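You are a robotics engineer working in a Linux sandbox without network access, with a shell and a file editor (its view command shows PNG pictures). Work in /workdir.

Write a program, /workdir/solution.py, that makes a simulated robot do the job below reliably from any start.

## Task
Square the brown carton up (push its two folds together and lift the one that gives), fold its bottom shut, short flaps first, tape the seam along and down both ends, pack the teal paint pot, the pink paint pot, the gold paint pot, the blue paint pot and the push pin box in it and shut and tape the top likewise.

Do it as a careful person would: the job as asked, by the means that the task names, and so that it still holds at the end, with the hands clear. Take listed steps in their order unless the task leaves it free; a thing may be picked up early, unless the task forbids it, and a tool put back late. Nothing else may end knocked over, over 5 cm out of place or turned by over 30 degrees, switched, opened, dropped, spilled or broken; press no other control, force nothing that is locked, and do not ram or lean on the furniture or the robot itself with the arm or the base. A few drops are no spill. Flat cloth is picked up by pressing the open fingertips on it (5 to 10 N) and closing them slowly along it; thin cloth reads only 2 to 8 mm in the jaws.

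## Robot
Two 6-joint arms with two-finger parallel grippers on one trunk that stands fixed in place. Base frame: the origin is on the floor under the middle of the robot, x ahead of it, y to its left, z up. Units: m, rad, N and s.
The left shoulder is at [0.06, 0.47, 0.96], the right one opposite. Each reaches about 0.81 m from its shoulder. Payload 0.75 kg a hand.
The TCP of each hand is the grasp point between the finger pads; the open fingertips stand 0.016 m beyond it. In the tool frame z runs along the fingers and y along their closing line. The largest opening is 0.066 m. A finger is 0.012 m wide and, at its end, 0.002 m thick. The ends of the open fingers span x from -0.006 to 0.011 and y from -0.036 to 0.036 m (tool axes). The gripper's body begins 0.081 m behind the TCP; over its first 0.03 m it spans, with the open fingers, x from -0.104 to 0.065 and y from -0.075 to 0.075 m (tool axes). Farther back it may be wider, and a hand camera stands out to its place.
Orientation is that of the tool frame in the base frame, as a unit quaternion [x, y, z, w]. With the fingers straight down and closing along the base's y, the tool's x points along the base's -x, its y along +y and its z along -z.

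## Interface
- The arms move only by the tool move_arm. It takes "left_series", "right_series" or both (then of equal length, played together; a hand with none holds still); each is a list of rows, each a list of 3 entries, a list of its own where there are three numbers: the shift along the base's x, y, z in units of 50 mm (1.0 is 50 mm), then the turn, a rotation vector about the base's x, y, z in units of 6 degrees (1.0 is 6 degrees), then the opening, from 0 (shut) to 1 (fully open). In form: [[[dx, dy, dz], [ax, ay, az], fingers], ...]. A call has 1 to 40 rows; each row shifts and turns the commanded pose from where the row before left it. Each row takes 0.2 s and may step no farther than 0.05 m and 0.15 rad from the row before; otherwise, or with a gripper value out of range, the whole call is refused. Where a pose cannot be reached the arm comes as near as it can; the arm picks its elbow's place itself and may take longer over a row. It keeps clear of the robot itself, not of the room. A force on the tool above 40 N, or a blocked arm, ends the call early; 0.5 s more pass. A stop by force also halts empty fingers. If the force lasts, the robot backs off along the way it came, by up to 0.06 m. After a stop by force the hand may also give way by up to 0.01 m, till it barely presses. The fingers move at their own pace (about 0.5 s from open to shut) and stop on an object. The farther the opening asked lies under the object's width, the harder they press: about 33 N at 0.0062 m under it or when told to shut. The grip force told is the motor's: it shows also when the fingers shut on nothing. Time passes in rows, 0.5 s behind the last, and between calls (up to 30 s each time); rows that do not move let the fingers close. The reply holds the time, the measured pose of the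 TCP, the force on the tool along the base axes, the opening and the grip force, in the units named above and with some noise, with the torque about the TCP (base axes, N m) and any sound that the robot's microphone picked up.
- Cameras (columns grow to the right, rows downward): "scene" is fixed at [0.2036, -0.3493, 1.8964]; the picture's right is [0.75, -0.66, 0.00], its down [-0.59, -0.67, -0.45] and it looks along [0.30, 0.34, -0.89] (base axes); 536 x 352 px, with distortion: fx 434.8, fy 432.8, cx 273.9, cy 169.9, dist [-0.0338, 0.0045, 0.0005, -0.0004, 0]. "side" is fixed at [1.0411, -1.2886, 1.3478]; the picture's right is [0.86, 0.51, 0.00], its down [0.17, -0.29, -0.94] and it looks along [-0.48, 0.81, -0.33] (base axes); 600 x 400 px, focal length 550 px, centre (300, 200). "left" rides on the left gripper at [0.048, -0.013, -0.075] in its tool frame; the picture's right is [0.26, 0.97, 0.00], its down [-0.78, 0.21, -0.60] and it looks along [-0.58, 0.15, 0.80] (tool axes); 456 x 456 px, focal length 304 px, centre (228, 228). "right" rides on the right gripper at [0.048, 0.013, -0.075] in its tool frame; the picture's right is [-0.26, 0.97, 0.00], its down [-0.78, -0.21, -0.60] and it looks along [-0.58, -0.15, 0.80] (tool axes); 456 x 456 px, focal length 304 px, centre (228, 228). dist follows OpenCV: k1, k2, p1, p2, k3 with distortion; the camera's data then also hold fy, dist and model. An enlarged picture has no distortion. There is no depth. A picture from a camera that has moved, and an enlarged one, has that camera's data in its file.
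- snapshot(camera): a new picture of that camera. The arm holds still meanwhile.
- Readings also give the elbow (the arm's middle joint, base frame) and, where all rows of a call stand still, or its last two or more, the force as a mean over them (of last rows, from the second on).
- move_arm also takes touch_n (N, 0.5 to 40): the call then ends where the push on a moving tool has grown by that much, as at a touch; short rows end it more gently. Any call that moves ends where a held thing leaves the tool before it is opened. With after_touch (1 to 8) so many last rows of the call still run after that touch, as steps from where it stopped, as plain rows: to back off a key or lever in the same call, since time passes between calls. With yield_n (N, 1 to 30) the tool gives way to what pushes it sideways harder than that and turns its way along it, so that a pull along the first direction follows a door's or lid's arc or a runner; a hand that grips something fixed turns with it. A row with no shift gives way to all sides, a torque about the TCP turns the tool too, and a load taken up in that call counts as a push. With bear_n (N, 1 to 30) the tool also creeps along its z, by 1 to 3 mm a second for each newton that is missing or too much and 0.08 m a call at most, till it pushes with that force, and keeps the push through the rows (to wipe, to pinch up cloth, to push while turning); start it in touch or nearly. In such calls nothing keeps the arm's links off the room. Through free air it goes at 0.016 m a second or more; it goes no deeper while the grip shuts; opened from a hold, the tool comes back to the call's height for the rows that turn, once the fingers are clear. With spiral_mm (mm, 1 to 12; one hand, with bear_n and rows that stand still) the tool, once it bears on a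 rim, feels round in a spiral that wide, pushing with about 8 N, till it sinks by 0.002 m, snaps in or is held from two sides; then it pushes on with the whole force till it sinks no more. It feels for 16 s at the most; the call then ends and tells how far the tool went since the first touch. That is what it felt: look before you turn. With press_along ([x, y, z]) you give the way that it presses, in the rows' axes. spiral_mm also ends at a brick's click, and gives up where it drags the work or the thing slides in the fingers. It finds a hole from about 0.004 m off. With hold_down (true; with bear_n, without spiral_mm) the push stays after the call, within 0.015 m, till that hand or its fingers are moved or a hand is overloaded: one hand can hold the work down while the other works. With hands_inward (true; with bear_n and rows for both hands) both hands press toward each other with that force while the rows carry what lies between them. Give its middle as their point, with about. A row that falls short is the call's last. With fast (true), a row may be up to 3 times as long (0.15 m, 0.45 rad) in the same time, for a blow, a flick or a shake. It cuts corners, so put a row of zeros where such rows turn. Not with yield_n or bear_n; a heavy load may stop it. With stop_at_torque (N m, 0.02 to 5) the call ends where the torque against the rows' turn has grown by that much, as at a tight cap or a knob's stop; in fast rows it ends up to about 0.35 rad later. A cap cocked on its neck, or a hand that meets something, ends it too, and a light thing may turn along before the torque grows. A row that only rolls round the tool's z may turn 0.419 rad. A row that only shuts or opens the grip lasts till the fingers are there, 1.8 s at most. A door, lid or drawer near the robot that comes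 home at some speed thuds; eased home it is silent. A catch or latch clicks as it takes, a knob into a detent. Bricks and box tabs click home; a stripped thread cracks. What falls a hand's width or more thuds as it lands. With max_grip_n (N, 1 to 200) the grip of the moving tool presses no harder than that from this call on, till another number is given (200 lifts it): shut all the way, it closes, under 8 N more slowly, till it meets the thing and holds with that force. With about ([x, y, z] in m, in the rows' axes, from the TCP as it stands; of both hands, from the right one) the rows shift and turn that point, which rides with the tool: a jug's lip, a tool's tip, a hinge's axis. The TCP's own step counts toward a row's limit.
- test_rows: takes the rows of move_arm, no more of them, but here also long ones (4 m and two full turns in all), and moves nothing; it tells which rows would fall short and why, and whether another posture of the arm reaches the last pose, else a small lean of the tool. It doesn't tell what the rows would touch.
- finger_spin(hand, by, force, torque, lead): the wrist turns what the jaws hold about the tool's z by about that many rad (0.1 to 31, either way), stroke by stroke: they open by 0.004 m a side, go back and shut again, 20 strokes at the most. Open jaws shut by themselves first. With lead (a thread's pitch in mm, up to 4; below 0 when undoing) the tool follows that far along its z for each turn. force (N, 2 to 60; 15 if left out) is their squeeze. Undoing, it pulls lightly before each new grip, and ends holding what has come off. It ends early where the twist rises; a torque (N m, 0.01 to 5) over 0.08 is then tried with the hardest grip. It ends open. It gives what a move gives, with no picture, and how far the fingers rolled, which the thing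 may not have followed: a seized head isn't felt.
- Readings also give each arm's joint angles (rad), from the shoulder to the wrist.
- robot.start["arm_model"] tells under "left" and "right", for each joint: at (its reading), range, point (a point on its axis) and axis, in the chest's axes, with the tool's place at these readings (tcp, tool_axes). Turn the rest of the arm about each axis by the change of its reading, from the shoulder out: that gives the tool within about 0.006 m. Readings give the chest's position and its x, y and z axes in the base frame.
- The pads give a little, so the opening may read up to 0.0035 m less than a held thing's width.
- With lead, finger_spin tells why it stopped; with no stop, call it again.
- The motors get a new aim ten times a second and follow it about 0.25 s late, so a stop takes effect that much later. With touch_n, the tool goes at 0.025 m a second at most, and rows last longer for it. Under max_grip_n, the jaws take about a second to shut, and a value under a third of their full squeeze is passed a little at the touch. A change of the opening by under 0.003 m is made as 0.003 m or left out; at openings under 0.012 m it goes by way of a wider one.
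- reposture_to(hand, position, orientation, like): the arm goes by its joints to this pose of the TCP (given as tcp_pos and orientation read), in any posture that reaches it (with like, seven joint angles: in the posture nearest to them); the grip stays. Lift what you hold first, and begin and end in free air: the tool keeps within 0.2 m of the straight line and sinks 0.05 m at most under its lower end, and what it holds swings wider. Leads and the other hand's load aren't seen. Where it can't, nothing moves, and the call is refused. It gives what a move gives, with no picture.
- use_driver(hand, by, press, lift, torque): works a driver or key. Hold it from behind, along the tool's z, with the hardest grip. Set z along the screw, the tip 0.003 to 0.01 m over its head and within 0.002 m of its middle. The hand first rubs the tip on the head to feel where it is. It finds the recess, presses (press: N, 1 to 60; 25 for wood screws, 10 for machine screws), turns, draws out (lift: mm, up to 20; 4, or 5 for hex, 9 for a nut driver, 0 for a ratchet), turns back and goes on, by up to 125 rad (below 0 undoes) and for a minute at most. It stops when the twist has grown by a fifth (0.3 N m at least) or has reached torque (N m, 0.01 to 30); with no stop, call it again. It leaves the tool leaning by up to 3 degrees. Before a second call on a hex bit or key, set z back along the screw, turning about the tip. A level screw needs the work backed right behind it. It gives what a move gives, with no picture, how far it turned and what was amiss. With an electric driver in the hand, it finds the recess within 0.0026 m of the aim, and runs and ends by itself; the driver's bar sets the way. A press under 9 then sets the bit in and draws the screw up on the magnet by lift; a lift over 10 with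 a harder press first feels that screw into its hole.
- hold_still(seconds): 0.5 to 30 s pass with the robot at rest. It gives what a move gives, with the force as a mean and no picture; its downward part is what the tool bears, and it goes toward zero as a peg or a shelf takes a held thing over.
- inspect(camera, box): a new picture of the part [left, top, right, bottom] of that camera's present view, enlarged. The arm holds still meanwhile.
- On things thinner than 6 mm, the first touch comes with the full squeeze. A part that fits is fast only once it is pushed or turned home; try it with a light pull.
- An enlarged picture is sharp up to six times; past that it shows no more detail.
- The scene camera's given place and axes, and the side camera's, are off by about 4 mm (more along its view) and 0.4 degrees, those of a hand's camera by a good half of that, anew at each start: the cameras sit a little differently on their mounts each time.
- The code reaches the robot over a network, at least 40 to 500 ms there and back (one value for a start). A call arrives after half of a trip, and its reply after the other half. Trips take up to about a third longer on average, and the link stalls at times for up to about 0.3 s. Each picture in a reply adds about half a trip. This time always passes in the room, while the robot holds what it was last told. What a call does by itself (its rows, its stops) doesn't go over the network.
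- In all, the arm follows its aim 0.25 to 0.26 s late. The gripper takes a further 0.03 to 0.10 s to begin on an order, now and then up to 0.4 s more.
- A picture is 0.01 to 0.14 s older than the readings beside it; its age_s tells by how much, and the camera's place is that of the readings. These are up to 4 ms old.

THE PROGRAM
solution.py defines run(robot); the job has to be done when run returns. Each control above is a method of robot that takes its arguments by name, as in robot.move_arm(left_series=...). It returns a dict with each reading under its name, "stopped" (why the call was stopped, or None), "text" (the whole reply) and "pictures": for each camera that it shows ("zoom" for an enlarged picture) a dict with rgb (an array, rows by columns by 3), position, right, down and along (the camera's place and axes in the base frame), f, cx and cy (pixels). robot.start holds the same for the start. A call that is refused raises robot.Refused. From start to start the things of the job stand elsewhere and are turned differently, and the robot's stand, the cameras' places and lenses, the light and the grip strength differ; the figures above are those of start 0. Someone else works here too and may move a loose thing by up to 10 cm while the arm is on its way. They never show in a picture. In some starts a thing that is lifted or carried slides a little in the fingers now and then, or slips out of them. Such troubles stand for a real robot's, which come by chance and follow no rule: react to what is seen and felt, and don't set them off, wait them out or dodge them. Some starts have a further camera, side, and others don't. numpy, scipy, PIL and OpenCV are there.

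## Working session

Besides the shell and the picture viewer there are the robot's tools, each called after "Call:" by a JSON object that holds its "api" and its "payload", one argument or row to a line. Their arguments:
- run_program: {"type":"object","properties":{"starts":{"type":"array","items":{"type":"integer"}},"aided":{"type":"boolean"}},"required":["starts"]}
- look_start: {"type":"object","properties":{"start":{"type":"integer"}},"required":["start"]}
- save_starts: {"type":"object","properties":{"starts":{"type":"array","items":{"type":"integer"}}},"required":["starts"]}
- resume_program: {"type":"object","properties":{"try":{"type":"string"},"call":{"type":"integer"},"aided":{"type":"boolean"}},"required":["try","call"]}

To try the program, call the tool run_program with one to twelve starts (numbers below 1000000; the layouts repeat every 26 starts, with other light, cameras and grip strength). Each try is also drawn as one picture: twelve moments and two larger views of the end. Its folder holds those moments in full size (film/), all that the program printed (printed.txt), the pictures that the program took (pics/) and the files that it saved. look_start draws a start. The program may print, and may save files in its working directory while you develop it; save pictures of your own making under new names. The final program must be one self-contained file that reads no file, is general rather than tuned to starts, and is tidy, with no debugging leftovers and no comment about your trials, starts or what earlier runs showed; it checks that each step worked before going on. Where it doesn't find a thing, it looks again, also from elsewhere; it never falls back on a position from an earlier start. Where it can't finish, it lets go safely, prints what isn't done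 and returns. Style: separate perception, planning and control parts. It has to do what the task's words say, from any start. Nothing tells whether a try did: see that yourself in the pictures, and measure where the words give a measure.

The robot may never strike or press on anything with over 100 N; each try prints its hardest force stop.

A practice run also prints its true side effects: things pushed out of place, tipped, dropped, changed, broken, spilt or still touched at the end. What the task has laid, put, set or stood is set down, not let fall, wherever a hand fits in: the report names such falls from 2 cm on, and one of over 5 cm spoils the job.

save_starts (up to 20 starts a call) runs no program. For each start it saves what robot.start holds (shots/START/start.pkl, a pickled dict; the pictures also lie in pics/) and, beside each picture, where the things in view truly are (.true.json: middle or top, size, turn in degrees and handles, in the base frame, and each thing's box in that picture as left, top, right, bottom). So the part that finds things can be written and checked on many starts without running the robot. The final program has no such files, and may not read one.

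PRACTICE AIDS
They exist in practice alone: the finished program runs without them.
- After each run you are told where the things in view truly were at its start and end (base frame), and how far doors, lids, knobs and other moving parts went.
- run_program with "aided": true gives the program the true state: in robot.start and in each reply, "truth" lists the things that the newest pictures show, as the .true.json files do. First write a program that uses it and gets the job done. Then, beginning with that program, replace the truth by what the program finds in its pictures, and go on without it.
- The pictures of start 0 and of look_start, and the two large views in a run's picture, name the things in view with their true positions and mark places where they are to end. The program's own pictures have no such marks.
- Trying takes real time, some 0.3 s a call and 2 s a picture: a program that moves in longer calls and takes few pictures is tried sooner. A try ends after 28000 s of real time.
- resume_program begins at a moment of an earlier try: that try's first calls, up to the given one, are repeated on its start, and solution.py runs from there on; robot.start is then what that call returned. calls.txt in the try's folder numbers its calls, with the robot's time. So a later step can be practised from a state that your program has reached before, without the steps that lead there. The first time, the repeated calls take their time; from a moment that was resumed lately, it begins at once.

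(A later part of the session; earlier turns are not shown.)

```bash
cd /workdir; cat src/e_planning.py src/g_control.py
```

```text
# ======================================================================================
# Planning: where an arm may go
# ======================================================================================

def between(start, end, step=0.02, step_angle=0.1):
    """Poses on the straight way from one pose (left out) to another."""
    gap = start.gap_to(end)
    count = max(1, math.ceil(max(np.linalg.norm(gap[:3]) / step, np.linalg.norm(gap[3:]) / step_angle) - 1e-6))
    return [start.moved(gap * (i + 1) / count) for i in range(count)]


def through(poses, step=0.02, step_angle=0.1):
    """Poses on the straight ways through a row of poses."""
    return [poses[0]] + [p for a, b in zip(poses, poses[1:]) for p in between(a, b, step, step_angle)]


def ball_gap(one, other):
    """The least distance between two sets of balls (middles, radii); the middles may have leading axes."""
    squares = ((one[0] ** 2).sum(-1)[..., :, None] + (other[0] ** 2).sum(-1)[..., None, :]
               - 2 * one[0] @ np.swapaxes(other[0], -1, -2))
    return (np.sqrt(np.maximum(squares, 0)) - one[1][:, None] - other[1]).min((-1, -2))


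class World:
    """What is known of the table and the things on it."""

    def __init__(self):
        self.table, self.things, self.packed = USUAL_TABLE, {}, set()

    def __getitem__(self, name):
        return self.things[name]

    def put(self, thing):
        """Notes where a thing is. What is packed goes along with the carton."""
        for name in self.packed if thing.name == CARTON else ():
            self.things[name] = self[name].changed(thing.pose @ self[CARTON].pose.inverse() @ self[name].pose)
        self.things[thing.name] = thing
        return thing

    def boxes(self, *without):
        table = Box.between("table", Pose(), (0.1, -1, self.table - 0.2), (1.2, 1, self.table))
        return [DECK, table] + [box for name, thing in self.things.items() if name not in without
                                for box in thing.boxes() if box.name not in without]


class Room:
    """What one arm, with its opening and its load, has to keep clear of.

    The fingers and the load may meet the boxes whose names are in `touching`.
    """

    def __init__(self, linkage, opening, boxes, other_arm=None, load=NO_LOAD, touching=()):
        self.linkage, self.opening, self.load, self.other_arm = linkage, opening, load, other_arm
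        self.boxes = Boxes(boxes)
        self.touched = np.array([box.name in touching for box in self.boxes.list], bool)

    def carrying(self, load):
        room = copy.copy(self)
        room.load = load
        return room

    def balls(self, q):
        return self.linkage.balls(q, self.opening, self.load)

    def clearance(self, q):
        """The least gap at each set of joint readings."""
        middles, radii = self.balls(q)
        gaps = self.boxes.distance(middles) - radii[:, None]
        gaps[..., :FINGER_BALLS + len(self.load), self.touched] = np.inf
        least = gaps.min((-1, -2))
        hand, upper = FINGER_BALLS + len(self.load) + len(PALM_BALLS), len(UPPER_ARM_BALLS)
        least = np.minimum(least, ball_gap((middles[..., :hand, :], radii[:hand]), (middles[..., -upper:, :], radii[-upper:])))
        if self.other_arm is not None:
            least = np.minimum(least, ball_gap((middles, radii), self.other_arm) - 0.005)
        return least


class Route:
    """A search for a clear way between two sets of joint angles."""

    WEIGHT = vec(1.0, 1.0, 0.8, 0.45, 0.45, 0.3)

    def __init__(self, room, start, goal, margin=0.035):
        self.room, self.start, self.goal, self.margin = room, start, goal, margin
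        self.ends = [(q, float(room.clearance(q)) - 0.002) for q in (start, goal)]
        self.random = np.random.default_rng(0)

    @staticmethod
    def span(a, b):
        return np.linalg.norm((a - b) * Route.WEIGHT, axis=-1)

    def is_clear(self, a, b):
        """Near the two ends less than the full margin will do, as they may lie close to things."""
        q = np.linspace(a, b, int(self.span(a, b) / 0.035) + 2)
        needed = np.minimum.reduce([np.full(len(q), self.margin)] + [gap + 0.06 * self.span(q, end) for end, gap in self.ends])
        return all(np.all(self.room.clearance(q[k::3]) >= needed[k::3]) for k in range(min(3, len(q))))

    def find(self):
        if self.is_clear(self.start, self.goal):
            return [self.start, self.goal]
        trees = [[(self.start, None)], [(self.goal, None)]]
        low = np.maximum(np.minimum(self.start, self.goal) - 0.7, SAFE_LOW)
        high = np.minimum(np.maximum(self.start, self.goal) + 0.7, SAFE_HIGH)
        for attempt in range(1500):
            growing, waiting = trees[attempt % 2], trees[1 - attempt % 2]
            if not self.grow(growing, self.random.uniform(low, high), self.random.uniform(0.08, 0.5)):
                continue
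            if self.grow(waiting, growing[-1][0], np.inf):
                return self.shortened(self.branch(trees[0])[::-1] + self.branch(trees[1])[1:])
        raise Trouble("no clear way for the arm")

    def grow(self, tree, toward, longest):
        spans = self.span(np.array([q for q, _ in tree]), toward)
        near = int(spans.argmin())
        q = tree[near][0] + (toward - tree[near][0]) * min(1, longest / max(spans[near], 1e-9))
        clear = self.is_clear(tree[near][0], q)
        if clear:
            tree.append((q, near))
        return clear

    @staticmethod
    def branch(tree):
        out, at = [], len(tree) - 1
        while at is not None:
            out.append(tree[at][0])
            at = tree[at][1]
        return out

    def shortened(self, way):
        for _ in range(2):
            way = [way[0]] + [q for a, b in zip(way, way[1:]) for q in np.linspace(a, b, 4)[1:]]
            short, at = [way[0]], 0
            while at < len(way) - 1:
                at = next((k for k in range(len(way) - 1, at + 1, -1) if self.is_clear(way[at], way[k])), at + 1)
                short.append(way[at])
            way = short[::-1]
        return way


AS_GIVEN = (Pose(),)
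EITHER_ROLL = (Pose(-EX * 0.003), Pose(EX * 0.003, turn_about(2, np.pi)))    # the fingertips lie a little off the TCP


def ranked_ways(room, ways, start, least, rolls, count):
    """Of some ways (cost, poses), those that the arm can follow with most room at least cost: (score, poses), best first.

    Each is tried with each roll of the tool; one that begins near the joint readings `start` is preferred.
    """
    ranked = []
    for (cost, poses), roll in itertools.product(sorted(ways, key=lambda way: way[0]), rolls):
        bar = ranked[-1][0] if len(ranked) == count else -np.inf
        if 2 - cost <= bar:
            break
        way = [pose @ roll for pose in poses]
        q = room.linkage.track(way)
        if q is not None:
            q = room.linkage.track(through(way, 0.025, 0.2))
        if q is None:
            continue
        score = min(joint_margin(q).min() / 0.25, 1) - cost - (0 if start is None else 0.15 * min(Route.span(start, q[0]), 1))
        gap = -np.inf
        if score + min(room.clearance(q[-1:])[0] / 0.02, 1) > bar:
            gap = room.clearance(q).min()
        if gap >= least:
            ranked = sorted(ranked + [(score + min(gap / 0.02, 1), way)], key=lambda entry: -entry[0])[:count]
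    return ranked


def best_way(room, ways, start, least=0.003, rolls=EITHER_ROLL):
    return next((way for _, way in ranked_ways(room, ways, start, least, rolls, 1)), None)


def best_pair(rooms, ways, starts, least=0.003, rolls=EITHER_ROLL):
    """Like best_way, for two arms that follow their ways together and have to keep apart."""
    options = [[(score, way, room.balls(room.linkage.joints(way))) for score, way in ranked_ways(room, own, start, least, rolls, 64)]
               for room, own, start in zip(rooms, ways, starts)]
    best, top = None, -np.inf
    for one, other in itertools.product(*options):
        gap = ball_gap(one[2], other[2]).min() if one[0] + other[0] + 1 > top else -np.inf
        if gap > 0.012 and one[0] + other[0] + min(gap / 0.03, 1) > top:
            best, top = (one[1], other[1]), one[0] + other[0] + min(gap / 0.03, 1)
    return best


def filling(boxes):
    """Balls (x, y, z, radius) that fill boxes."""
    balls = []
    for box in boxes:
        radius = np.clip(box.half.min(), 0.008, 0.014)
        inset = np.maximum(box.half - radius, 0)
        points = np.array(list(itertools.product(*(np.linspace(-h, h, math.ceil(h / radius * 0.9) + 1) for h in inset))))
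        if box.drum:
            points[:, :2] /= np.maximum(np.linalg.norm(points[:, :2], axis=1, keepdims=True) / inset[0], 1)
        balls += [(*point, radius) for point in box.pose(points)]
    return np.array(balls)


def viewpoints(room, mount, point, distance, count, lean=0.55, axis=-UP, seed=0):
    """Joint readings, drawn at random, at which a hand's camera has a point well in view."""
    random = np.random.default_rng(seed)
    poses = []
    for _ in range(count):
        aside = random.normal(size=3)
        along = unit(axis + (aside - axis * (aside @ axis)) * lean)
        camera = Pose(point - along * distance * random.uniform(0.88, 1.12), tool_axes(along, random.normal(size=3)) @ turn((-0.33, 0, 0)))
        poses.append(camera @ mount.inverse())
    q = room.linkage.joints(poses)
    q = q[joint_margin(q) > 0.08]
    return q[room.clearance(q) > 0.04] if len(q) else q


def spread_out(q, count, start):
    """So many of the joint readings, as unlike each other as can be, in a short order from the start."""
    chosen = [q[np.abs(q[:, 3]).argmax()]]
    while len(chosen) < count:
        chosen.append(q[np.min([np.linalg.norm((q - c) * (2, 1, 1, 1, 1, 0.4), axis=1) for c in chosen], 0).argmax()])
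    return min(itertools.permutations(chosen), key=lambda order: np.abs(np.diff([start, *order], axis=0)).max(1).sum())


# ======================================================================================
# Control: moving the arms and taking pictures
# ======================================================================================

FRICTION = vec(0.0052, 0.0108, 0.0075, 0.0022, 0.0017, 0.006)     # how far each joint trails its command
SOFTNESS = vec(0.010, 0.005, 0.005, 0.017, 0.012, 0.02)           # how far each joint gives, in rad per N m
ROW_SHIFT, ROW_TURN = 0.05, rad(6)
NO_PUSH = np.zeros(3)


class Blocked(Trouble):
    """A move ended early."""


def camera_pose(picture):
    return Pose(picture["position"], np.column_stack([picture["right"], picture["down"], picture["along"]]))


class Arm:
    """One arm: its readings, what it was last told, and how to tell it so that it gets where it should.

    `push` is the force that it is to exert at the point `contact` of the tool. `held` names what it holds and `hold`
    is that thing's pose in the tool frame; the balls `load` fill it, and its `weight` hangs at the point `centre`.
    """

    def __init__(self, hand, start):
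        self.hand = hand
        self.nominal = self.linkage = Linkage(hand)
        self.read(start)
        self.mount = self.reading.inverse() @ camera_pose(start["pictures"][hand])
        self.opening = min(self.width, FULL_OPENING)
        self.unload()
        self.rest()

    def unload(self):
        self.held, self.hold, self.load = None, None, NO_LOAD
        self.weight, self.centre, self.contact = 0.0, np.zeros(3), UP * FINGERTIP

    def take_up(self, name, hold):
        self.held, self.hold, self.load = name, hold, filling(Thing(name, hold).boxes())
        if name == GUN:
            self.weight, self.centre, self.contact = GUN_WEIGHT, hold(GUN_CENTRE), hold(ROLLER)

    def check_hold(self):
        if not fits_in(self.held, self.width):
            raise Trouble(f"the {self.held} is not in the {self.hand} hand")

    def read(self, reply):
        side, self.angles = -1 if self.hand == "left" else 1, list(reply[self.hand + "_joint angles"])
        self.q = np.delete(self.angles, 2) * (side, 1, 1, side, 1, side)
        self.reading = Pose(reply[self.hand + "_tcp_pos"], Rotation.from_quat(reply[self.hand + "_orientation"]).as_matrix())
        self.width, self.force = reply[self.hand + "_width"], vec(*reply[self.hand + "_wrist_force"])

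    def rest(self):
        """Makes the arm's present place its goal."""
        self.goal, self.driven = self.q, self.q
        self.heading, self.bias, self.push = np.zeros(6), np.zeros(6), NO_PUSH
        self.aim = self.aims_for([self.q], NO_PUSH)[0]

    @property
    def pose(self):
        return self.linkage.pose(self.q)

    @property
    def target(self):
        return self.linkage.pose(self.goal)

    @property
    def balls(self):
        return self.linkage.balls(self.q, self.width, self.load)

    def missing(self, way):
        """How far the point of contact trails its goal along a way, and the force that would make up for that."""
        lag = (self.target(self.contact) - self.pose(self.contact)) @ unit(way)
        return lag, lag / (SOFTNESS @ self.linkage.torques(self.goal, unit(way), self.target(self.contact)) ** 2)

    def aims_for(self, track, push):
        """The poses to command along a joint track while the push changes evenly, allowing for sag and friction."""
        aims = []
        for self.goal, self.push in zip(track, np.linspace(self.push, push, len(track) + 1)[1:]):
            tool = self.nominal.pose(self.goal)
            torques = (self.nominal.torques(self.goal, self.push, tool(self.contact))
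                       + self.nominal.torques(self.goal, UP * self.weight, tool(self.centre)))
            driven = self.goal + SOFTNESS * torques
            self.heading, self.driven = np.clip(self.heading + (driven - self.driven) / 0.003, -1, 1), driven
            aims.append(self.nominal.pose(driven - self.nominal.sag(self.goal) + FRICTION * self.heading + self.bias))
        return aims

    def rows_for(self, aims):
        rows = []
        for aim in aims:
            gap, self.aim = self.aim.gap_to(aim), aim
            rows.append([(gap[:3] / ROW_SHIFT).tolist(), (gap[3:] / ROW_TURN).tolist(), self.opening / FULL_OPENING])
        return rows


class Rig:
    """The robot's two arms and its cameras."""

    def __init__(self, robot):
        self.robot, self.sounds = robot, []
        self.arms = {hand: Arm(hand, robot.start) for hand in HANDS}
        self.left, self.right = (self.arms[hand] for hand in HANDS)
        self.scene, self.scene_error, self.gains = robot.start["pictures"]["scene"], np.zeros(6), {}

    def other(self, arm):
        return self.left if arm is self.right else self.right

    def call(self, name, **arguments):
        try:
            reply = getattr(self.robot, name)(**arguments)
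        except self.robot.Refused as refusal:
            raise Trouble(f"{name} was refused: {refusal}")
        for arm in self.arms.values():
            if arm.hand + "_tcp_pos" in reply:
                arm.read(reply)
        self.sounds += [line for line in reply["text"].splitlines() if line.startswith("heard")]
        return reply

    def anchor(self):
        """Makes the robot's aims known, at the start and after a stop, by sending the arms to where they are."""
        for arm in self.arms.values():
            arm.rest()
            self.call("reposture_to", hand=arm.hand, position=arm.aim.p.tolist(), like=arm.angles,
                      orientation=Rotation.from_matrix(arm.aim.R).as_quat().tolist())

    def play(self, tracks, pushes=None, **options):
        """Plays joint tracks of equal length, one for each arm that moves, ending with the given pushes."""
        aims = {arm: [arm.aim] + arm.aims_for(track, (pushes or {}).get(arm, arm.push)) for arm, track in tracks.items()}
        rows = {arm: [] for arm in aims}
        for i in range(1, len(next(iter(aims.values())))):
            gaps = {arm: poses[i - 1].gap_to(poses[i]) for arm, poses in aims.items()}
            parts = max(len(between(poses[i - 1], poses[i], 0.048, 0.145)) for poses in aims.values())
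            for arm, poses in aims.items():
                rows[arm] += arm.rows_for([poses[i - 1].moved(gaps[arm] * (k + 1) / parts) for k in range(parts)])
        for first in range(0, len(next(iter(rows.values()))), 40):
            reply = self.call("move_arm", **{arm.hand + "_series": r[first:first + 40] for arm, r in rows.items()}, **options)
            short = [f"{key}: {value}" for key, value in reply.items() if "out of reach" in key]
            if reply["stopped"] or short:
                self.anchor()
                raise Blocked(reply["stopped"] or short[0])

    def follow(self, ways, step=0.015, step_angle=0.08, pushes=None):
        """Moves arms together on straight ways through their poses, of which each has equally many."""
        ways = {arm: [arm.target] + list(poses) for arm, poses in ways.items()}
        fine = {arm: [] for arm in ways}
        for i in range(1, len(next(iter(ways.values())))):
            parts = max(len(between(poses[i - 1], poses[i], step, step_angle)) for poses in ways.values())
            for arm, poses in ways.items():
                gap = poses[i - 1].gap_to(poses[i])
                fine[arm] += [poses[i - 1].moved(gap * (k + 1) / parts) for k in range(parts)]
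        tracks = {arm: arm.linkage.joints(poses) for arm, poses in fine.items()}
        for arm, track in tracks.items():
            if not (joint_margin(track).min() > -0.035 and np.abs(np.diff([arm.goal, *track], axis=0)).max() < 2.5):
                raise Trouble(f"the {arm.hand} arm cannot follow that way")
        self.play(tracks, pushes)

    def shift(self, arm, by, step=0.015):
        self.follow({arm: [arm.target.shifted(by)]}, step)

    def press(self, pushes, rows=4):
        """Changes the arms' pushes where they stand."""
        self.play({arm: [arm.goal] * rows for arm in pushes}, pushes)

    def bear(self, pushes, farthest=0.03):
        """Lets arms go on along their pushes until they truly exert them. Gives how far each went."""
        starts = {arm: arm.target.p for arm in pushes}
        self.press(pushes)
        for _ in range(8):
            ahead = {arm: max((arm.pose.p - arm.target.p) @ unit(push), 0) for arm, push in pushes.items()}
            if max(ahead.values()) < 0.0015:
                break
            if any(np.linalg.norm(arm.target.p - start) > farthest for arm, start in starts.items()):
                raise Trouble("a hand met nothing to press on")
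            self.follow({arm: [arm.target.shifted(unit(push) * ahead[arm])] for arm, push in pushes.items()}, 0.005)
        return {arm: arm.target.p - start for arm, start in starts.items()}

    def drive(self, poses, ways, most):
        """Moves arms to poses against a resistance, pushing along some ways as hard as it takes. Gives the worst lag."""
        forces = {arm: np.linalg.norm(arm.push) for arm in poses}
        self.follow({arm: [pose] for arm, pose in poses.items()}, 0.006, pushes={arm: unit(ways[arm]) * forces[arm] for arm in poses})
        for _ in range(4):
            lacks = {arm: arm.missing(ways[arm]) for arm in poses}
            worst = max(abs(lag) for lag, _ in lacks.values())
            changed = {arm: np.clip(forces[arm] + 0.8 * lack, 0, most) for arm, (_, lack) in lacks.items()}
            if worst < 0.0035 or all(abs(changed[arm] - forces[arm]) < 0.5 for arm in poses):
                break
            forces = changed
            self.press({arm: unit(ways[arm]) * forces[arm] for arm in poses}, 3)
        return worst

    def settle(self, *arms, within=0.0015):
        """Corrects arms in free air until they are where they were sent."""
        for _ in range(3):
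            gaps = {arm: arm.pose.gap_to(arm.target) * (1, 1, 1, 0.1, 0.1, 0.1) for arm in arms}
            off = [arm for arm in arms if np.abs(gaps[arm]).max() > within]
            if not off:
                return
            for arm in off:
                error = arm.goal - arm.q
                arm.bias = np.clip(arm.bias + error * (error * arm.heading > 0), -0.03, 0.03)
                arm.heading = np.where(np.abs(error) > 0.002, np.sign(error), arm.heading)
            self.play({arm: [arm.goal] for arm in off})

    def grip(self, openings, force=200):
        """Opens or shuts grippers where they stand."""
        for arm, opening in openings.items():
            arm.opening = opening
        self.play({arm: [arm.goal] * 2 for arm in openings}, max_grip_n=force)

    def wait(self, seconds):
        self.call("hold_still", seconds=seconds)

    def view(self, camera, picture, pose):
        """A view in true colours, with the parts of the robot that may hide things in it."""
        middles, radii = (np.concatenate(part) for part in zip(*(arm.linkage.balls(arm.q, arm.width) for arm in self.arms.values())))
        apart = np.linalg.norm(middles - pose.p, axis=1) > radii + 0.012
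        hiding = middles[apart], radii[apart]
        if self.gains.get(camera) is None:
            self.gains[camera] = white_balance(View(picture, pose, hiding))
        return View(picture, pose, hiding, 1.0 if self.gains[camera] is None else self.gains[camera], 0.004 * (camera in HANDS))

    def hand_view(self, arm):
        picture = self.call("snapshot", camera=arm.hand)["pictures"][arm.hand]
        return self.view(arm.hand, picture, arm.pose @ arm.mount.moved(arm.linkage.camera_error))

    def scene_view(self, middle=None, radius=0.0):
        """The scene camera's whole picture, or an enlarged part round a point."""
        whole = View(self.scene, camera_pose(self.scene).moved(self.scene_error))
        low, high = np.zeros(2), whole.size
        if middle is not None:
            pixel, depth = whole.project(middle)
            reach = max(radius * whole.focal / depth, 30)
            low, high = np.clip(pixel - reach, 0, whole.size - 40), np.clip(pixel + reach, 40, whole.size)
        picture = self.call("inspect", camera="scene", box=[int(v) for v in (*low, *high)])["pictures"]["zoom"]
        return self.view("scene", picture, camera_pose(picture).moved(self.scene_error))
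```

```bash
cd /workdir; cat src/f_steps.py
```

```text
# ======================================================================================
# Planning: the hands' ways for each step
# ======================================================================================

FLAT_PLACE = (0.445, 0.10, rad(-96))        # x, y and yaw of the carton while it is squared,
STAND_PLACE = (0.42, -0.02, rad(-90))       # while it is stood up,
FOLD_PLACE = (0.405, -0.02, rad(-58))       # while its short flaps are folded,
WORK_PLACE = (0.41, -0.05, rad(-35))        # while it is shut and taped,
PACK_PLACE = (0.39, 0.0, 0.0)               # and while it is packed
WORK_SPACE = [cuboid((0.2, -0.21, 0), (0.62, 0.27, 1)), cuboid((0.38, -0.25, 0), (0.54, 0.34, 1)), drum(*WORK_PLACE[:2], 0.2, 0, 1)]
SQUARING = np.radians([2, 8, 16, 28, 42, 56, 70, 86])
HUNG_CORNER = rad(35)
ROLLED = rad(58)
FOLD_OPENING, RAISE_OPENING, PINCH_OPENING, ROLL_OPENING = 0.046, 0.056, 0.04, 0.03


def leaning(toward, angle):
    """The way down, leant toward a level direction."""
    return -UP * math.cos(angle) + toward * math.sin(angle)


def fingertips(point, axes):
    """The tool's pose with the middle of its fingertips at a point."""
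    return Pose(point - axes[:, 2] * FINGERTIP, axes)


def backed(pose, by):
    return pose.shifted(-pose.R[:, 2] * by)


def pokes(leans=(0, 15, 30)):
    """Orientations of the tool for pressing down with shut fingers, each with its cost."""
    for lean in leans:
        for azimuth, roll in itertools.product(degrees(0, 360, 45) if lean else (0,), degrees(0, 180, 45)):
            yield lean / 60, tool_axes(leaning(heading(azimuth), rad(lean)), heading(roll))


def grasp(thing, lean, azimuth):
    """The tool's pose at the sides of a pot or the pin box, with the fingers leant toward an azimuth."""
    height = 0.029 if thing.name == PINS else 0.034
    return Pose(thing.pose.p + UP * height, tool_axes(leaning(heading(azimuth), lean), heading(azimuth + np.pi / 2)))


def grasp_ways(thing, lean):
    for azimuth in thing.pose.yaw + (np.radians((-90, 90)) if thing.name == PINS else degrees(0, 360, 15)):
        grip = grasp(thing, lean, azimuth)
        yield 0, [backed(grip, 0.075), grip]


def free_spots(thing, hand, obstacles, keep_clear):
    """Places on the table, nearest first, where a thing is out of the way and can be taken from straight above."""
    spots = level_grid((0.33, -0.62), (0.62, 0.62), thing.pose.p[2], 0.025).reshape(-1, 3)
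    middles = spots + UP * 0.02
    reach = np.linalg.norm((spots - SHOULDER[hand])[:, :2], axis=1)
    spots = spots[(reach < 0.56) & (Boxes(obstacles).distance(middles).min(1) > 0.075)
                  & (Boxes(keep_clear).distance(middles).min(1) > 0.05)]
    return spots[np.linalg.norm(spots - thing.pose.p, axis=1).argsort()]


def shifting_ways(thing, grip, spots, obstacles):
    """Ways to carry a thing from where it is gripped to one of some spots: just clear of the table where they are free."""
    lines = thing.pose.p + UP * 0.02 + (spots - thing.pose.p) * np.linspace(0.2, 1, 12)[:, None, None]
    free = Boxes(obstacles).distance(lines).min((0, 2)) > 0.04
    for lift, chosen in ((0.009, spots[free][:25]), (0.048, spots[:10])):
        for spot, angle in itertools.product(chosen, np.radians((0, -35, 35, -70, 70))):
            end = grip.turned(UP * angle, thing.pose.p).shifted(spot - thing.pose.p)
            cost = np.linalg.norm(spot - thing.pose.p) * 4 + abs(angle) / 4 + lift * 30
            yield cost, [grip.shifted(UP * lift), end.shifted(UP * lift), end, backed(end, 0.06)]


def setting_ways(spots, hold):
    """Ways to set a held thing down on one of some spots."""
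    for (rank, spot), yaw in itertools.product(enumerate(spots), degrees(0, 360, 30)):
        down = Pose.on_level(*spot, yaw) @ hold.inverse()
        yield rank / 12, [down.shifted(UP * 0.06), down, backed(down, 0.06)]


def sliding_ways(carton, goal, hand):
    """Ways to press on the flat carton and to take it along to its goal."""
    start = carton.wall_frame("front")
    spot = vec(-0.055 if hand == "left" else 0.2, BOARD, 0)
    gap = start.gap_to(goal.wall_frame("front"))
    for cost, axes in pokes():
        poses = [fingertips(start.moved(gap * share)(spot), axes) for share in np.linspace(0, 1, 5)]
        yield cost, [poses[0].shifted(UP * 0.1)] + poses + [poses[-1].shifted(UP * 0.05)]


def fold_way(carton, hand, slant):
    """A hand's way at its fold of the flat carton: above it, beside it, then against it at each angle of SQUARING."""
    front = carton.wall_frame("front")
    across, foot = front.R[:, 0], front.p - UP * BOARD
    inward, poses = across if hand == "left" else -across, []
    for corner in SQUARING:
        if hand == "left":
            tilt, fold = max(rad(11), corner - rad(38)), foot - across * (HALF_LENGTH + BOARD * math.sin(corner))
        else:
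            tilt, fold = slant, foot + across * (HALF_LENGTH + 0.151 * math.cos(corner) + BOARD * math.sin(corner))
            fold = fold + UP * max(0.151 * math.sin(corner) - 0.008, 0)
        tip = fold - inward * 0.006 * math.cos(tilt) + UP * 0.006 * math.sin(tilt)
        poses.append(fingertips(tip, tool_axes(leaning(inward, tilt), np.cross(UP, inward))))
    beside = poses[0].shifted(-inward * 0.008)
    return [beside.shifted(UP * 0.09), beside] + poses


def raising_ways(carton):
    """Ways to pinch the lying carton's upper bottom flap, to let the carton hang level and to stand it up."""
    flap = carton.flap_frame("back", BOTTOM, 0)
    hung = standing_carton(*STAND_PLACE, carton.wall_frame("front").p[2] - BOARD, HUNG_CORNER).flap_frame("back", BOTTOM, 0)
    for pitch, yaw in itertools.product((38, 42, 46, 50), (20, 28, 36)):
        grip = Pose((0.03, 0, 0.054), turn_about(1, -rad(yaw)) @ tool_axes(-UP, EY))
        pinch = (flap @ grip).turned(flap.R[:, 0] * rad(pitch))
        end, inward = hung @ grip, hung.R[:, 1]
        lift = UP * 0.17 + level(end.p - pinch.p) * 0.4
        yield pitch / 30 + yaw / 150, [backed(pinch, 0.05), pinch, (flap @ grip).shifted(lift),
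                                       end.shifted(UP * 0.05 + inward * 0.035), end.shifted(UP * 0.016 + inward * 0.035), end, backed(end, 0.07)]


def carried(carton, place, bends):
    """The carton's states as it is lifted, bent to some corner angles, carried to a place (x, y, yaw) and set down."""
    states = [carton] + [carton.changed(corner=corner) for corner in bends]
    shift, angle = level(vec(*place) - carton.pose.p), wrap(2 * (place[2] - carton.pose.yaw)) / 2
    states += [states[-1].slid(*(shift * share)[:2], angle * share) for share in np.linspace(0, 1, int(abs(angle) / 0.2) + 2)[1:]]
    return [carton] + [state.changed(state.pose.shifted(UP * 0.012)) for state in states] + states[-1:]


def wall_for(carton, walls, hand):
    """Of two opposite walls, the one on a hand's side."""
    return max(walls, key=lambda wall: carton.wall_frame(wall).p[1] * SHOULDER[hand][1])


def steering_ways(cartons, wall):
    """Ways to pinch a wall's upper flap, to hold it upright and to lead the carton through a row of states."""
    end = cartons[0].upper_end
    for lean, aside in itertools.product((0, 12, -12, 24, -24), (0, -0.04, 0.04) if wall in LONG_WALLS else (0,)):
        grip = Pose((aside, 0, end * 0.057), turn_about(1, rad(lean)) @ tool_axes(-UP * end, EY))
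        poses = [carton.flap_frame(wall, end, 0) @ grip for carton in cartons]
        pinch = Pose(cartons[0].flap_frame(wall, end)((aside, 0, end * 0.063)) - UP * 0.006, poses[0].R)
        yield abs(lean) / 50 + abs(aside) * 5, [pinch.shifted(UP * 0.07), pinch] + poses + [poses[-1].shifted(UP * 0.055)]


def folding_angles(carton, walls, farthest):
    """The angles through which some upper flaps are pushed, from well before they are met."""
    side = np.sign(farthest)
    first = side * (min(side * carton.flaps[wall, carton.upper_end] for wall in walls) - rad(22))
    return np.linspace(first, farthest, int(abs(farthest - first) / 0.21) + 2)


def folding_ways(carton, wall, angles):
    """Ways for shut fingertips to push an upper flap through some angles, inward or outward; they begin above it."""
    end, side = carton.upper_end, np.sign(angles[-1] - angles[0])
    leans = (26, 12, 40) if side > 0 else (12, 0)
    levers = np.interp(angles, np.radians((0, 45, 90, 140)), (0.063, 0.06, 0.052, 0.042))
    along, inward = carton.flap_frame(wall, end, 0).R.T[:2]
    flaps = [carton.flap_frame(wall, end, angle) for angle in angles]
    for lean, skew, roll in itertools.product(leans, (0, -8, 8, -16, 16, -28, 28), degrees(0, 180, 22.5)):
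        poses = []
        for angle, flap, lever in zip(angles, flaps, levers):
            fingers = unit(leaning(inward, min(rad(lean), rad(156) - angle)) + along * math.tan(rad(skew)))
            axes = tool_axes(fingers, along) @ turn_about(2, roll)
            stand_off = BOARD / 2 + np.abs(flap.R[:, 1] @ axes) @ (0.006, 0.002, 0)
            poses.append(fingertips(flap((0, -side * stand_off, end * lever)), axes))
        yield abs(lean - leans[0]) / 60 + abs(skew) / 70, [poses[0].shifted(UP * 0.06)] + poses


def folding_pushes(carton, wall, angles):
    """The ways to push on a flap at each angle: across it, and toward its hinge too, which keeps the carton down."""
    end, side = carton.upper_end, np.sign(angles[-1] - angles[0])
    return [carton.flap_frame(wall, end, angle).R @ (0, side, -0.6 * end * max(math.cos(angle), 0)) for angle in angles]


def rolling_ways(carton, wall, angles):
    """Ways for the left hand to pinch an upper long flap by its near end, to roll it through some angles and to leave it."""
    end, upright = carton.upper_end, carton.wall_frame(wall)
    near = np.sign(upright.R[:, 0] @ (SHOULDER["left"] - upright.p))
    for lean in (70, 65, 75, 60):
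        fingers = -vec(near * math.sin(rad(lean)), 0, end * math.cos(rad(lean)))
        poses = [carton.flap_frame(wall, end, angle) @ Pose((near * 0.086, 0, end * 0.052), tool_axes(fingers, EY)) for angle in angles]
        yield abs(lean - 70) / 40, [backed(poses[0], 0.055)] + poses + [backed(poses[-1], 0.05)]


def holding_ways(carton, wall, steps):
    """Ways for open fingers to hold both short flaps down near a long wall for so many steps, and to leave them."""
    along, inward = carton.wall_frame(wall).R.T[:2]
    point = carton.pose.p - inward * 0.027 + UP * (SHORT_HINGE - 0.010)
    for lean, roll in itertools.product((0, -5, 5, -10), (0, -7, 7, -14, 14)):
        down = fingertips(point, tool_axes(leaning(inward, rad(lean)), along) @ turn_about(2, rad(roll)))
        yield abs(lean) / 40 + abs(roll) / 25, [backed(down, 0.075)] + [down] * steps + [backed(down, 0.075)]


def overturned(carton, table, sense):
    """The carton's states as it is slid straight, lifted, rolled over about the line through its long walls and set down."""
    straight = carton.slid(*(STAND_PLACE[:2] - carton.pose.p[:2]), wrap(2 * (PACK_PLACE[2] - carton.pose.yaw)) / 2).pose
    raised = Pose((*STAND_PLACE[:2], table + 0.185), straight.R)
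    rolling = [raised.turned(raised.R[:, 1] * sense * angle) for angle in degrees(0, 181, 20)]
    down = Pose(upright_carton(*PACK_PLACE, table).pose.p, rolling[-1].R)
    return [carton.changed(pose) for pose in [carton.pose, straight] + rolling + [down.shifted(UP * 0.025), down]]


def clamping_ways(cartons, wall):
    """Ways for the open fingertips to bear on a long wall through a row of states. Leant much, they would not lift it."""
    for sliding, landing, aside in itertools.product(np.radians((12, 24, 36)), np.radians((12, 16)), (0, 0.012, -0.012, 0.024, -0.024)):
        poses = []
        for carton in cartons:
            frame = carton.wall_frame(wall)
            lean = frame.R[2, 2] * (landing if frame.R[2, 2] < 0 else rad(8) if poses else sliding)
            tip = frame((aside, -BOARD - 0.006 * abs(math.sin(lean)), -0.01))
            poses.append(fingertips(tip, frame.R @ turn_about(0, -lean) @ tool_axes(EY, EX)))
        yield (sliding + 2 * landing) / 3 + 12 * abs(aside), [backed(poses[0], 0.035), backed(poses[0], 0.008)] + poses + [backed(poses[-1], 0.035)]


POT_CORNER = 0.074                  # how far from the carton's middle the pots are to stand, along its length


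def entries(pose):
    """Poses above the open carton from which the tool may go straight to a pose within."""
    for slant in (0, 0.5, 1):
        way = UP + level(pose.R[:, 2] / pose.R[2, 2]) * slant
        yield pose.shifted(way * 0.19)


def packing_ways(carton, name, hold):
    """Ways to lower a held thing into the carton: a pot toward a corner, the pin box into the middle."""
    if name == PINS:
        places = itertools.product((0,), (0, 0.012, -0.012, 0.024, -0.024), degrees(0, 360, 12))
    else:
        turns = np.radians((22, -22, 30, -30, 38, -38)) - math.atan2(hold.R[1, 1], hold.R[1, 0])
        places = itertools.product((0.036, -0.036, 0.041, -0.041), (0.033, -0.033), np.r_[turns, turns + np.pi])
    for (along, across, yaw), tilt in itertools.product(places, (0, 6, -6)):
        foot = carton.floor @ Pose.on_level(along, across, 0.025 * math.sin(rad(abs(tilt))), yaw)
        down = foot @ hold.inverse()
        down = down.turned(down.R[:, 1] * rad(tilt), foot.p)
        for above in entries(down):
            yield abs(tilt) / 6, [above, down]


def nudging_ways(carton, pot):
    """Ways for the shut fingers to go down beside a packed pot and, opening there, to push it on into its corner."""
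    floor = carton.floor
    along = floor.inverse()(pot.pose.p)[0]
    outward = floor.R[:, 0] * np.sign(along)
    for lean, side in itertools.product(degrees(12, 37, 4), (1, -1)):
        grip = grasp(pot, lean, floor.yaw + side * np.pi / 2).shifted(-outward * abs(along))
        start, end = grip.shifted(outward * min(abs(along) - 0.043, 0)), grip.shifted(outward * (POT_CORNER - 0.064))
        for above in entries(start):
            yield 0, [above, start, end, above]


GUN_GRIP, GUN_NOSE, GUN_CENTRE = vec(-0.052, -0.018, -0.014), vec(0.148, -0.018, -GUN_MIDDLE), vec(0.025, -0.01, 0)
GUN_TILT, GUN_OPENING, GUN_WEIGHT = rad(42), 0.054, 4.0
GUN_CREEP = 0.009                   # how far the fingers creep back along the handle as the gun swings
GUN_DROOP = Pose().turned(-UP * rad(5), GUN_GRIP)       # how it sinks in the fingers when it is held nearly level
ROLLER_PRESS, HOLD_DOWN = 9.0, 17.0


def on_its_nose(pose, angle):
    """The pose of the lying gun with its handle raised."""
    return pose.turned(pose.R[:, 1] * angle, pose(GUN_NOSE))


def raising_gun_ways(gun):
    """Ways to take the gun's handle from above and to raise it in an arc, the hand keeping its orientation."""
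    for lean, pitch, yaw in itertools.product((0, 2, -2, 4, -4, 7, -7), (0, 6), (0, 4, -4)):
        axes = gun.pose.R @ turn(np.radians((lean, pitch, yaw))) @ np.diag([1, -1, -1])
        arc = [Pose(on_its_nose(gun.pose, angle)(GUN_GRIP), axes) for angle in np.linspace(0, GUN_TILT + rad(pitch), 8)]
        yield abs(lean) / 10 + pitch / 15 + abs(yaw) / 8, [arc[0].shifted(UP * 0.11)] + arc + [arc[-1].shifted(UP * 0.06)]


def lowering_gun_ways(place, hold):
    """The other way round, for the gun as it lies in the hand."""
    tool = hold.inverse()
    tilt, grip = math.asin(tool.R[0, 2]), vec(tool.p[0] - 0.004, tool.p[1], GUN_GRIP[2])
    for yaw, pitch in itertools.product((0, 3, -3, 6, -6, 10, -10, 15, -15), (0, 6)):
        lying, angle = place.turned(UP * rad(yaw)), tilt + rad(pitch)
        landing = on_its_nose(lying, angle) @ tool
        arc = [Pose(on_its_nose(lying, part)(grip), landing.R) for part in np.linspace(angle, 0, 8)[1:]]
        yield abs(yaw) / 15 + pitch / 15, [landing.shifted(UP * 0.07), landing] + arc + [arc[-1].shifted(UP * 0.11)]


class Seam:
    """The roller's way over the shut carton. A place on it is the length rolled from the middle toward the near end."""

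    FLAT = HALF_LENGTH + BOARD
    BEND = ROLLER_RADIUS * np.pi / 2
    WALL = FLAT + BEND
    START, CAUGHT, END = -WALL - 0.055, -0.05, WALL + 0.054

    def __init__(self, carton):
        yaw = WORK_PLACE[2] + wrap(2 * (carton.pose.yaw - WORK_PLACE[2])) / 2
        self.frame = Pose.on_level(*carton.pose.p + UP * (LONG_HINGE + BOARD / 2), yaw)

    def at(self, place):
        """The roller's middle, the way out of the carton and the way onward."""
        far, beyond = -np.sign(place), abs(place) - self.FLAT
        angle = far * np.clip(beyond / ROLLER_RADIUS, 0, np.pi / 2)
        outward, onward = vec(math.sin(angle), 0, math.cos(angle)), vec(-math.cos(angle), 0, math.sin(angle))
        touch = vec(far * min(abs(place), self.FLAT), 0, -max(beyond - self.BEND, 0))
        return self.frame(touch + outward * ROLLER_RADIUS), self.frame.R @ outward, self.frame.R @ onward

    def nearest(self, point):
        x, _, z = self.frame.inverse()(point)
        beyond = abs(x) - self.FLAT
        if z < min(beyond, 0):
            return -np.sign(x) * (self.FLAT + self.BEND - z)
        return -x if beyond < 0 else -np.sign(x) * (self.FLAT + ROLLER_RADIUS * math.atan2(beyond, z))

    def gun_at(self, place, off=0.0, pitch=None):
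        """The gun's pose, so far off the carton. It hangs nose down at first and trails its roller more and more."""
        if pitch is None:
            pitch = rad(np.interp(place, (-0.12, -0.04, 0.04, 0.095, 0.125), (0, -4, -27, -54, -66)))
        middle, outward, _ = self.at(place)
        axes = self.frame.R @ turn_about(1, pitch) @ np.array([(0, 1, 0), (0, 0, -1), (-1, 0, 0)])
        return Pose(middle + outward * off - axes @ ROLLER, axes)


def astride_ways(seam):
    """Ways for the open fingers to press both long flaps shut near the near end."""
    along, across, _ = seam.frame.R.T
    for lean, spot in itertools.product((25, 32, 18), (0.055, 0.065, 0.075)):
        down = fingertips(seam.frame((-spot, 0, 0)), tool_axes(leaning(along, rad(lean)), across))
        yield abs(lean - 25) / 40 + spot * 15, [down.shifted(UP * 0.075), down]


def side_hold_ways(seam):
    """Ways for the shut fingers to hold the carton down beside the tape."""
    along, across, _ = seam.frame.R.T
    for lean, skew, roll in itertools.product((40, 48, 32), (25, 0, 45), degrees(0, 180, 30)):
        toward = along * math.sin(rad(skew)) - across * math.cos(rad(skew))
        down = fingertips(seam.frame((0, 0.06, 0.002)), tool_axes(leaning(toward, rad(lean)), along) @ turn_about(2, roll))
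        yield abs(lean - 40) / 40 + abs(skew - 25) / 80, [down.shifted(UP * 0.05), down]
```

```bash
cd /workdir; cat src/h_worker.py src/i_items.py
```

```text
# ======================================================================================
# Control: getting about, and keeping track of things
# ======================================================================================

TURNS = {CARTON: degrees(-60, 61, 5), GUN: degrees(-180, 180, 10), LEAFLET: degrees(-12, 13, 3), PINS: degrees(-90, 90, 12)}
TABLE_MIDDLE, TABLE_REACH = (0.53, 0.0), (0.31, 0.68)


class Worker:
    """Moves the arms clear of what is known, and keeps that knowledge up to date."""

    def __init__(self, robot):
        self.rig, self.world = Rig(robot), World()
        self.left, self.right = self.arms = self.rig.left, self.rig.right

    @property
    def carton(self):
        return self.world[CARTON]

    def around(self, *without):
        """The boxes of all that stands about, which leaves out what the hands hold."""
        return self.world.boxes(*without, *(arm.held for arm in self.arms))

    def room(self, arm, opening=None, touching=(), without=(), beside=None):
        """What an arm has to keep clear of; `beside` are the balls of the other arm, unless that is to be left out."""
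        return Room(arm.linkage, max(arm.opening, arm.width) if opening is None else opening,
                    self.around(*without), beside, arm.load, touching)

    def plan(self, arm, ways, opening=None, touching=(), without=(), beside=None, least=0.003, rolls=EITHER_ROLL):
        """The best of some ways for an arm."""
        way = best_way(self.room(arm, opening, touching, without, beside), ways, arm.goal, least, rolls)
        if way is None:
            raise NoWay(f"the {arm.hand} hand has no way to go")
        return way

    def plan_both(self, ways, openings, touching=(), without=(), rolls=EITHER_ROLL):
        """The best ways for the two arms to follow together; `ways(hand)` gives those to choose from."""
        rooms = [self.room(arm, opening, touching, without) for arm, opening in zip(self.arms, np.broadcast_to(openings, 2))]
        pair = best_pair(rooms, [ways(hand) for hand in HANDS], [arm.goal for arm in self.arms], rolls=rolls)
        if pair is None:
            raise NoWay("the two hands have no ways to go together")
        return dict(zip(self.arms, pair))

    def travel(self, arm, goal, opening=None):
        """Takes an arm through free air to joint readings or to a pose."""
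        goal = arm.linkage.joints([goal])[0] if isinstance(goal, Pose) else goal
        if opening is not None:
            arm.opening = opening
        way = Route(self.room(arm, beside=self.rig.other(arm).balls), arm.goal, goal).find()
        track = [a + (b - a) * (1 - math.cos(t)) / 2 for a, b in zip(way, way[1:])
                 for t in np.linspace(0, np.pi, int(np.abs((b - a) * (1.3, 1.3, 1.3, 1, 1, 0.8)).max() / 0.08) + 4)[1:]]
        arm.bias = np.zeros(6)
        self.rig.play({arm: track}, {arm: NO_PUSH})

    def park(self, *arms):
        for arm in arms or self.arms:
            goal = arm.linkage.joints([Pose((0.3, math.copysign(0.62, SHOULDER[arm.hand][1]), 1.05), tool_axes(-UP, EY))])[0]
            if np.abs(goal - arm.goal).max() > 0.05:
                self.travel(arm, goal)

    def glance(self, arm, point, distance=0.3, lean=0.4, axis=-UP, seed=0):
        """A view of a point from the nearest fit place of a hand's camera, or None."""
        q = viewpoints(self.room(arm, FULL_OPENING, beside=self.rig.other(arm).balls), arm.mount, point, distance, 300, lean, axis, seed)
        if not len(q):
            return None
        self.travel(arm, q[Route.span(q, arm.goal).argmin()], FULL_OPENING)
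        return self.rig.hand_view(arm)

    def spot(self, view, name, middle=TABLE_MIDDLE, reach=TABLE_REACH):
        """Looks for a thing, lying as it was delivered, in a view. Gives whether it was found."""
        thing, match = locate(view, as_delivered(name, self.world.table), middle, reach, TURNS.get(name, (0,)))
        if match > (0.5 if name in (CARTON, LEAFLET) + POTS else 0.35):
            thing, fit = measure([view], thing, self.around(name), thing.slips(0.008, 0.08))
            if fit.share > 0.45 or name == LEAFLET:
                self.world.put(thing)
                return True
        return False

    def search(self, name):
        """Finds a thing with the scene camera, or else with the hands' cameras from above several parts of the table."""
        if self.spot(self.rig.scene_view(), name):
            return
        side = self.world[name].pose.p[1] if name in self.world.things else -1 if name in (GUN,) + POTS[2:] else 1
        places = [vec(x, y, self.world.table) for x in (0.42, 0.62) for y in (-0.45, -0.18, 0.18, 0.45)]
        for place in sorted(places, key=lambda p: abs(p[1] - np.clip(side, -0.45, 0.45))):
            arm = self.left if place[1] > 0 else self.right
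            view = self.glance(arm, place, 0.42, 0.25)
            if view is not None and self.spot(view, name, place[:2], (0.25, 0.25)):
                return
        raise Trouble(f"the {name} cannot be found")

    def survey(self):
        """Finds the carton, learns the arms' and cameras' errors on it, then finds everything else."""
        self.spot(self.rig.scene_view(), LEAFLET, (0.68, 0), (0.14, 0.3))
        self.rig.anchor()
        self.park()
        self.rig.gains.clear()
        for attempt in range(3):
            self.search(CARTON)
            if self.learn_errors(attempt):
                break
        else:
            raise Trouble("the cameras do not agree on the carton's place")
        view = self.rig.scene_view()
        self.spot(view, LEAFLET, (0.68, 0), (0.14, 0.3))
        for name in [name for name in ITEMS + (GUN,) if not self.spot(view, name)]:
            self.search(name)

    def learn_errors(self, seed):
        carton, shots = self.world[CARTON], []
        for arm in self.arms:
            room = self.room(arm)
            places = viewpoints(room, arm.mount, carton.pose.p, 0.375, 600, seed=seed)
            places = places[room.balls(places)[0][..., 2].min(1) > self.world.table + 0.11]
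            for q in spread_out(places, 5, arm.goal):
                self.travel(arm, q)
                shots.append((self.rig.hand_view(arm), arm.hand, arm.q, arm.mount))
            self.park(arm)
        (carton, table, scene_error, linkages), fit = calibrate(carton, self.world.table, self.rig.scene_view(carton.pose.p, 0.3), shots)
        print(f"calibrated: {fit.share:.0%} of {fit.seen} edge points agree")
        if fit.share < 0.75:
            return False
        self.world.table, self.rig.scene_error = table, scene_error
        self.world.put(carton)
        for arm in self.arms:
            arm.linkage = linkages[arm.hand]
        return True

    def recognise(self, views, guesses, reach, corner=0.0, flaps=None):
        """Fits a thing to views, as the best of some guesses, else sought within a reach of them. Gives whether it was found."""
        name = guesses[0].name
        for seeking in (False, True):
            if seeking:
                turns = degrees(-40, 41, 10) if name not in POTS else (0,)
                guesses = [max((locate(view, guess, guess.pose.p[:2], (reach, reach), turns) for view in views), key=lambda found: found[1])[0]
                           for guess in guesses]
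            fits = [measure(views, guess, self.around(name), guess.slips(0.008, 0.08), corner, flaps) for guess in guesses]
            thing, fit = max(fits, key=lambda found: found[1].share)
            if fit.share > (0.6 if name == CARTON else 0.5) and fit.seen > 12:
                self.world.put(thing)
                return True
        return False

    def look_again(self, name, *arms, corner=0.0, flaps=None, or_else=()):
        """Measures a thing anew with some hands' cameras from where they are, and finds it again if it has gone.

        `corner` and `flaps` tell how far these may have changed on the carton; `or_else` are other states it may be in.
        """
        guesses, views = [self.world[name], *or_else], [self.rig.hand_view(arm) for arm in arms]
        place = guesses[0].pose.p
        if name == CARTON or not arms:
            views.append(self.rig.scene_view(place, 0.3))
        if self.recognise(views, guesses, 0.14, corner, flaps):
            return self.world[name]
        self.park()
        if not self.recognise([self.rig.scene_view(place, 0.4)], guesses, 0.14, corner, flaps):
            if name == CARTON:
                raise Trouble("the carton is not as it should be")
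            self.search(name)
        return self.world[name]

    def look_inside(self, arm, name):
        """Measures a thing in the carton from straight above."""
        for seed in range(3):
            view = self.glance(arm, self.carton.floor.p, 0.3 + 0.03 * seed, 0.08, seed=seed)
            if view is not None and self.recognise([view], [self.world[name]], 0.1):
                return
        raise Trouble(f"the {name} cannot be seen in the carton")

    def approach(self, name, plan, openings, **loose):
        """Brings hands to the beginnings of their ways to a thing, and gives the rest of these ways.

        `plan()` gives a way for each arm from what is known; it is asked again after a look from close by.
        """
        ways = plan()
        for _ in range(5):
            for (arm, way), opening in zip(ways.items(), np.broadcast_to(openings, 2)):
                self.travel(arm, way[0], float(opening))
            self.look_again(name, *ways, **loose)
            ways = plan()
            if all(Route.span(arm.goal, arm.linkage.joints(way[:1])[0]) < 0.12 for arm, way in ways.items()):
                self.rig.follow({arm: way[:1] for arm, way in ways.items()})
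                self.rig.settle(*ways)
                return {arm: way[1:] for arm, way in ways.items()}
        raise Trouble(f"the {name} does not keep its place")


# ======================================================================================
# Control: handling the pots and the pin box
# ======================================================================================

ITEM_GRIP = 25


class Handler(Worker):
    """Takes, carries and sets down the things that are to be packed."""

    def persist(self, what, done, attempt, tries=3):
        """Makes attempts at a step until it is done."""
        for _ in range(tries):
            if done():
                return
            try:
                attempt()
            except Trouble as trouble:
                print(f"trouble with {what}: {trouble}")
                self.back_off()
        if not done():
            raise Trouble(f"{what} did not work")

    def back_off(self):
        """Sets down what is held, lets go of all else and takes the hands away."""
        self.rig.press({arm: NO_PUSH for arm in self.arms})
        lost = [arm.held for arm in self.arms if arm.held and not fits_in(arm.held, arm.width)]
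        for arm in self.arms:
            if arm.held in lost:
                arm.unload()
            if not arm.held:
                self.rig.grip({arm: min(arm.width + 0.012, FULL_OPENING)})
                with contextlib.suppress(Trouble):
                    self.rig.follow({arm: [backed(arm.target, 0.05)]})
        for arm in self.arms:
            if arm.held:
                self.put_back(arm)
        self.park()
        for name in lost:
            self.look_again(name)

    def arm_for(self, name):
        return self.left if self.world[name].pose.p[1] > -0.03 else self.right

    def take(self, arm, name, grip):
        """Goes from above a thing to the pose `grip` and shuts the fingers on it."""
        self.rig.follow({arm: [grip]}, 0.012)
        self.rig.settle(arm)
        self.rig.grip({arm: 0}, ITEM_GRIP)
        hold = arm.pose.inverse() @ self.world[name].pose
        arm.take_up(name, hold.shifted(-EY * hold.p[1]))
        arm.check_hold()

    def look_at_load(self, arm):
        """Measures how a thing lies in a hand."""
        arm.check_hold()
        thing = Thing(arm.held, arm.pose @ arm.hold)
        thing, fit = measure([self.rig.hand_view(arm)], thing, [], thing.slips_in(arm.pose, 0.005, 0.1))
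        if fit.share > 0.5:
            arm.take_up(arm.held, arm.pose.inverse() @ thing.pose)

    def release(self, arm, opening, height):
        """Opens the fingers, and notes that what they held now stands at a height."""
        arm.check_hold()
        pose = arm.pose @ arm.hold
        self.world.put(Thing(arm.held, Pose.on_level(*pose.p[:2], height, pose.yaw)))
        self.rig.grip({arm: opening})
        arm.unload()

    def spots_for(self, arm, name, view, keep_clear):
        """Free spots for a thing, nearest to its last place on the table first."""
        thing = self.world[name]
        spots = free_spots(thing, arm.hand, self.around(name)[2:], keep_clear)
        return spots[bare_table(view, spots) | (np.linalg.norm(spots - thing.pose.p, axis=1) < 0.06)]

    def put_back(self, arm):
        """Sets what a hand holds down on the table."""
        spots = self.spots_for(arm, arm.held, self.rig.scene_view(), WORK_SPACE)
        above, down, clear = self.plan(arm, setting_ways(spots[:12], arm.hold), FULL_OPENING, ["table"], rolls=AS_GIVEN)
        self.travel(arm, above)
        self.rig.follow({arm: [down]}, 0.008, pushes={arm: -UP * 1.5})
        self.release(arm, FULL_OPENING, self.world.table)
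        self.rig.follow({arm: [clear]}, pushes={arm: NO_PUSH})

    def shift_item(self, name, keep_clear):
        """Carries a thing, just clear of the table, to the nearest free spot outside some boxes."""
        arm, view = self.arm_for(name), self.rig.scene_view()

        def plan():
            thing, others, spots = self.world[name], self.around(name)[2:], self.spots_for(arm, name, view, keep_clear)
            room = self.room(arm, FULL_OPENING, ["table"], [name])
            for lean in degrees(0, 61, 12):
                down = best_way(room.carrying(NO_LOAD), grasp_ways(thing, lean), arm.goal)
                if down:
                    load = filling(thing.changed(down[-1].inverse() @ thing.pose).boxes())
                    away = best_way(room.carrying(load), shifting_ways(thing, down[-1], spots, others), arm.goal, rolls=AS_GIVEN)
                    if away:
                        return {arm: down + away}
            raise Trouble(f"the {name} cannot be moved")

        grip, lifted, over, end, clear = self.approach(name, plan, FULL_OPENING)[arm]
        self.take(arm, name, grip)
        self.rig.follow({arm: [lifted, over, end]})
        self.release(arm, FULL_OPENING, self.world.table)
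        self.rig.follow({arm: [clear]})
        self.look_again(name, arm)

    def clear_space(self, keep_clear):
        """Sets aside all things that stand within some boxes."""
        def outside(name):
            return Boxes(keep_clear).distance(self.world[name].pose.p + UP * 0.02).min() > 0.03

        for name in sorted(ITEMS, key=lambda name: -abs(self.world[name].pose.p[1])):
            self.persist(f"setting the {name} aside", lambda: outside(name), lambda: self.shift_item(name, keep_clear), 4)
```

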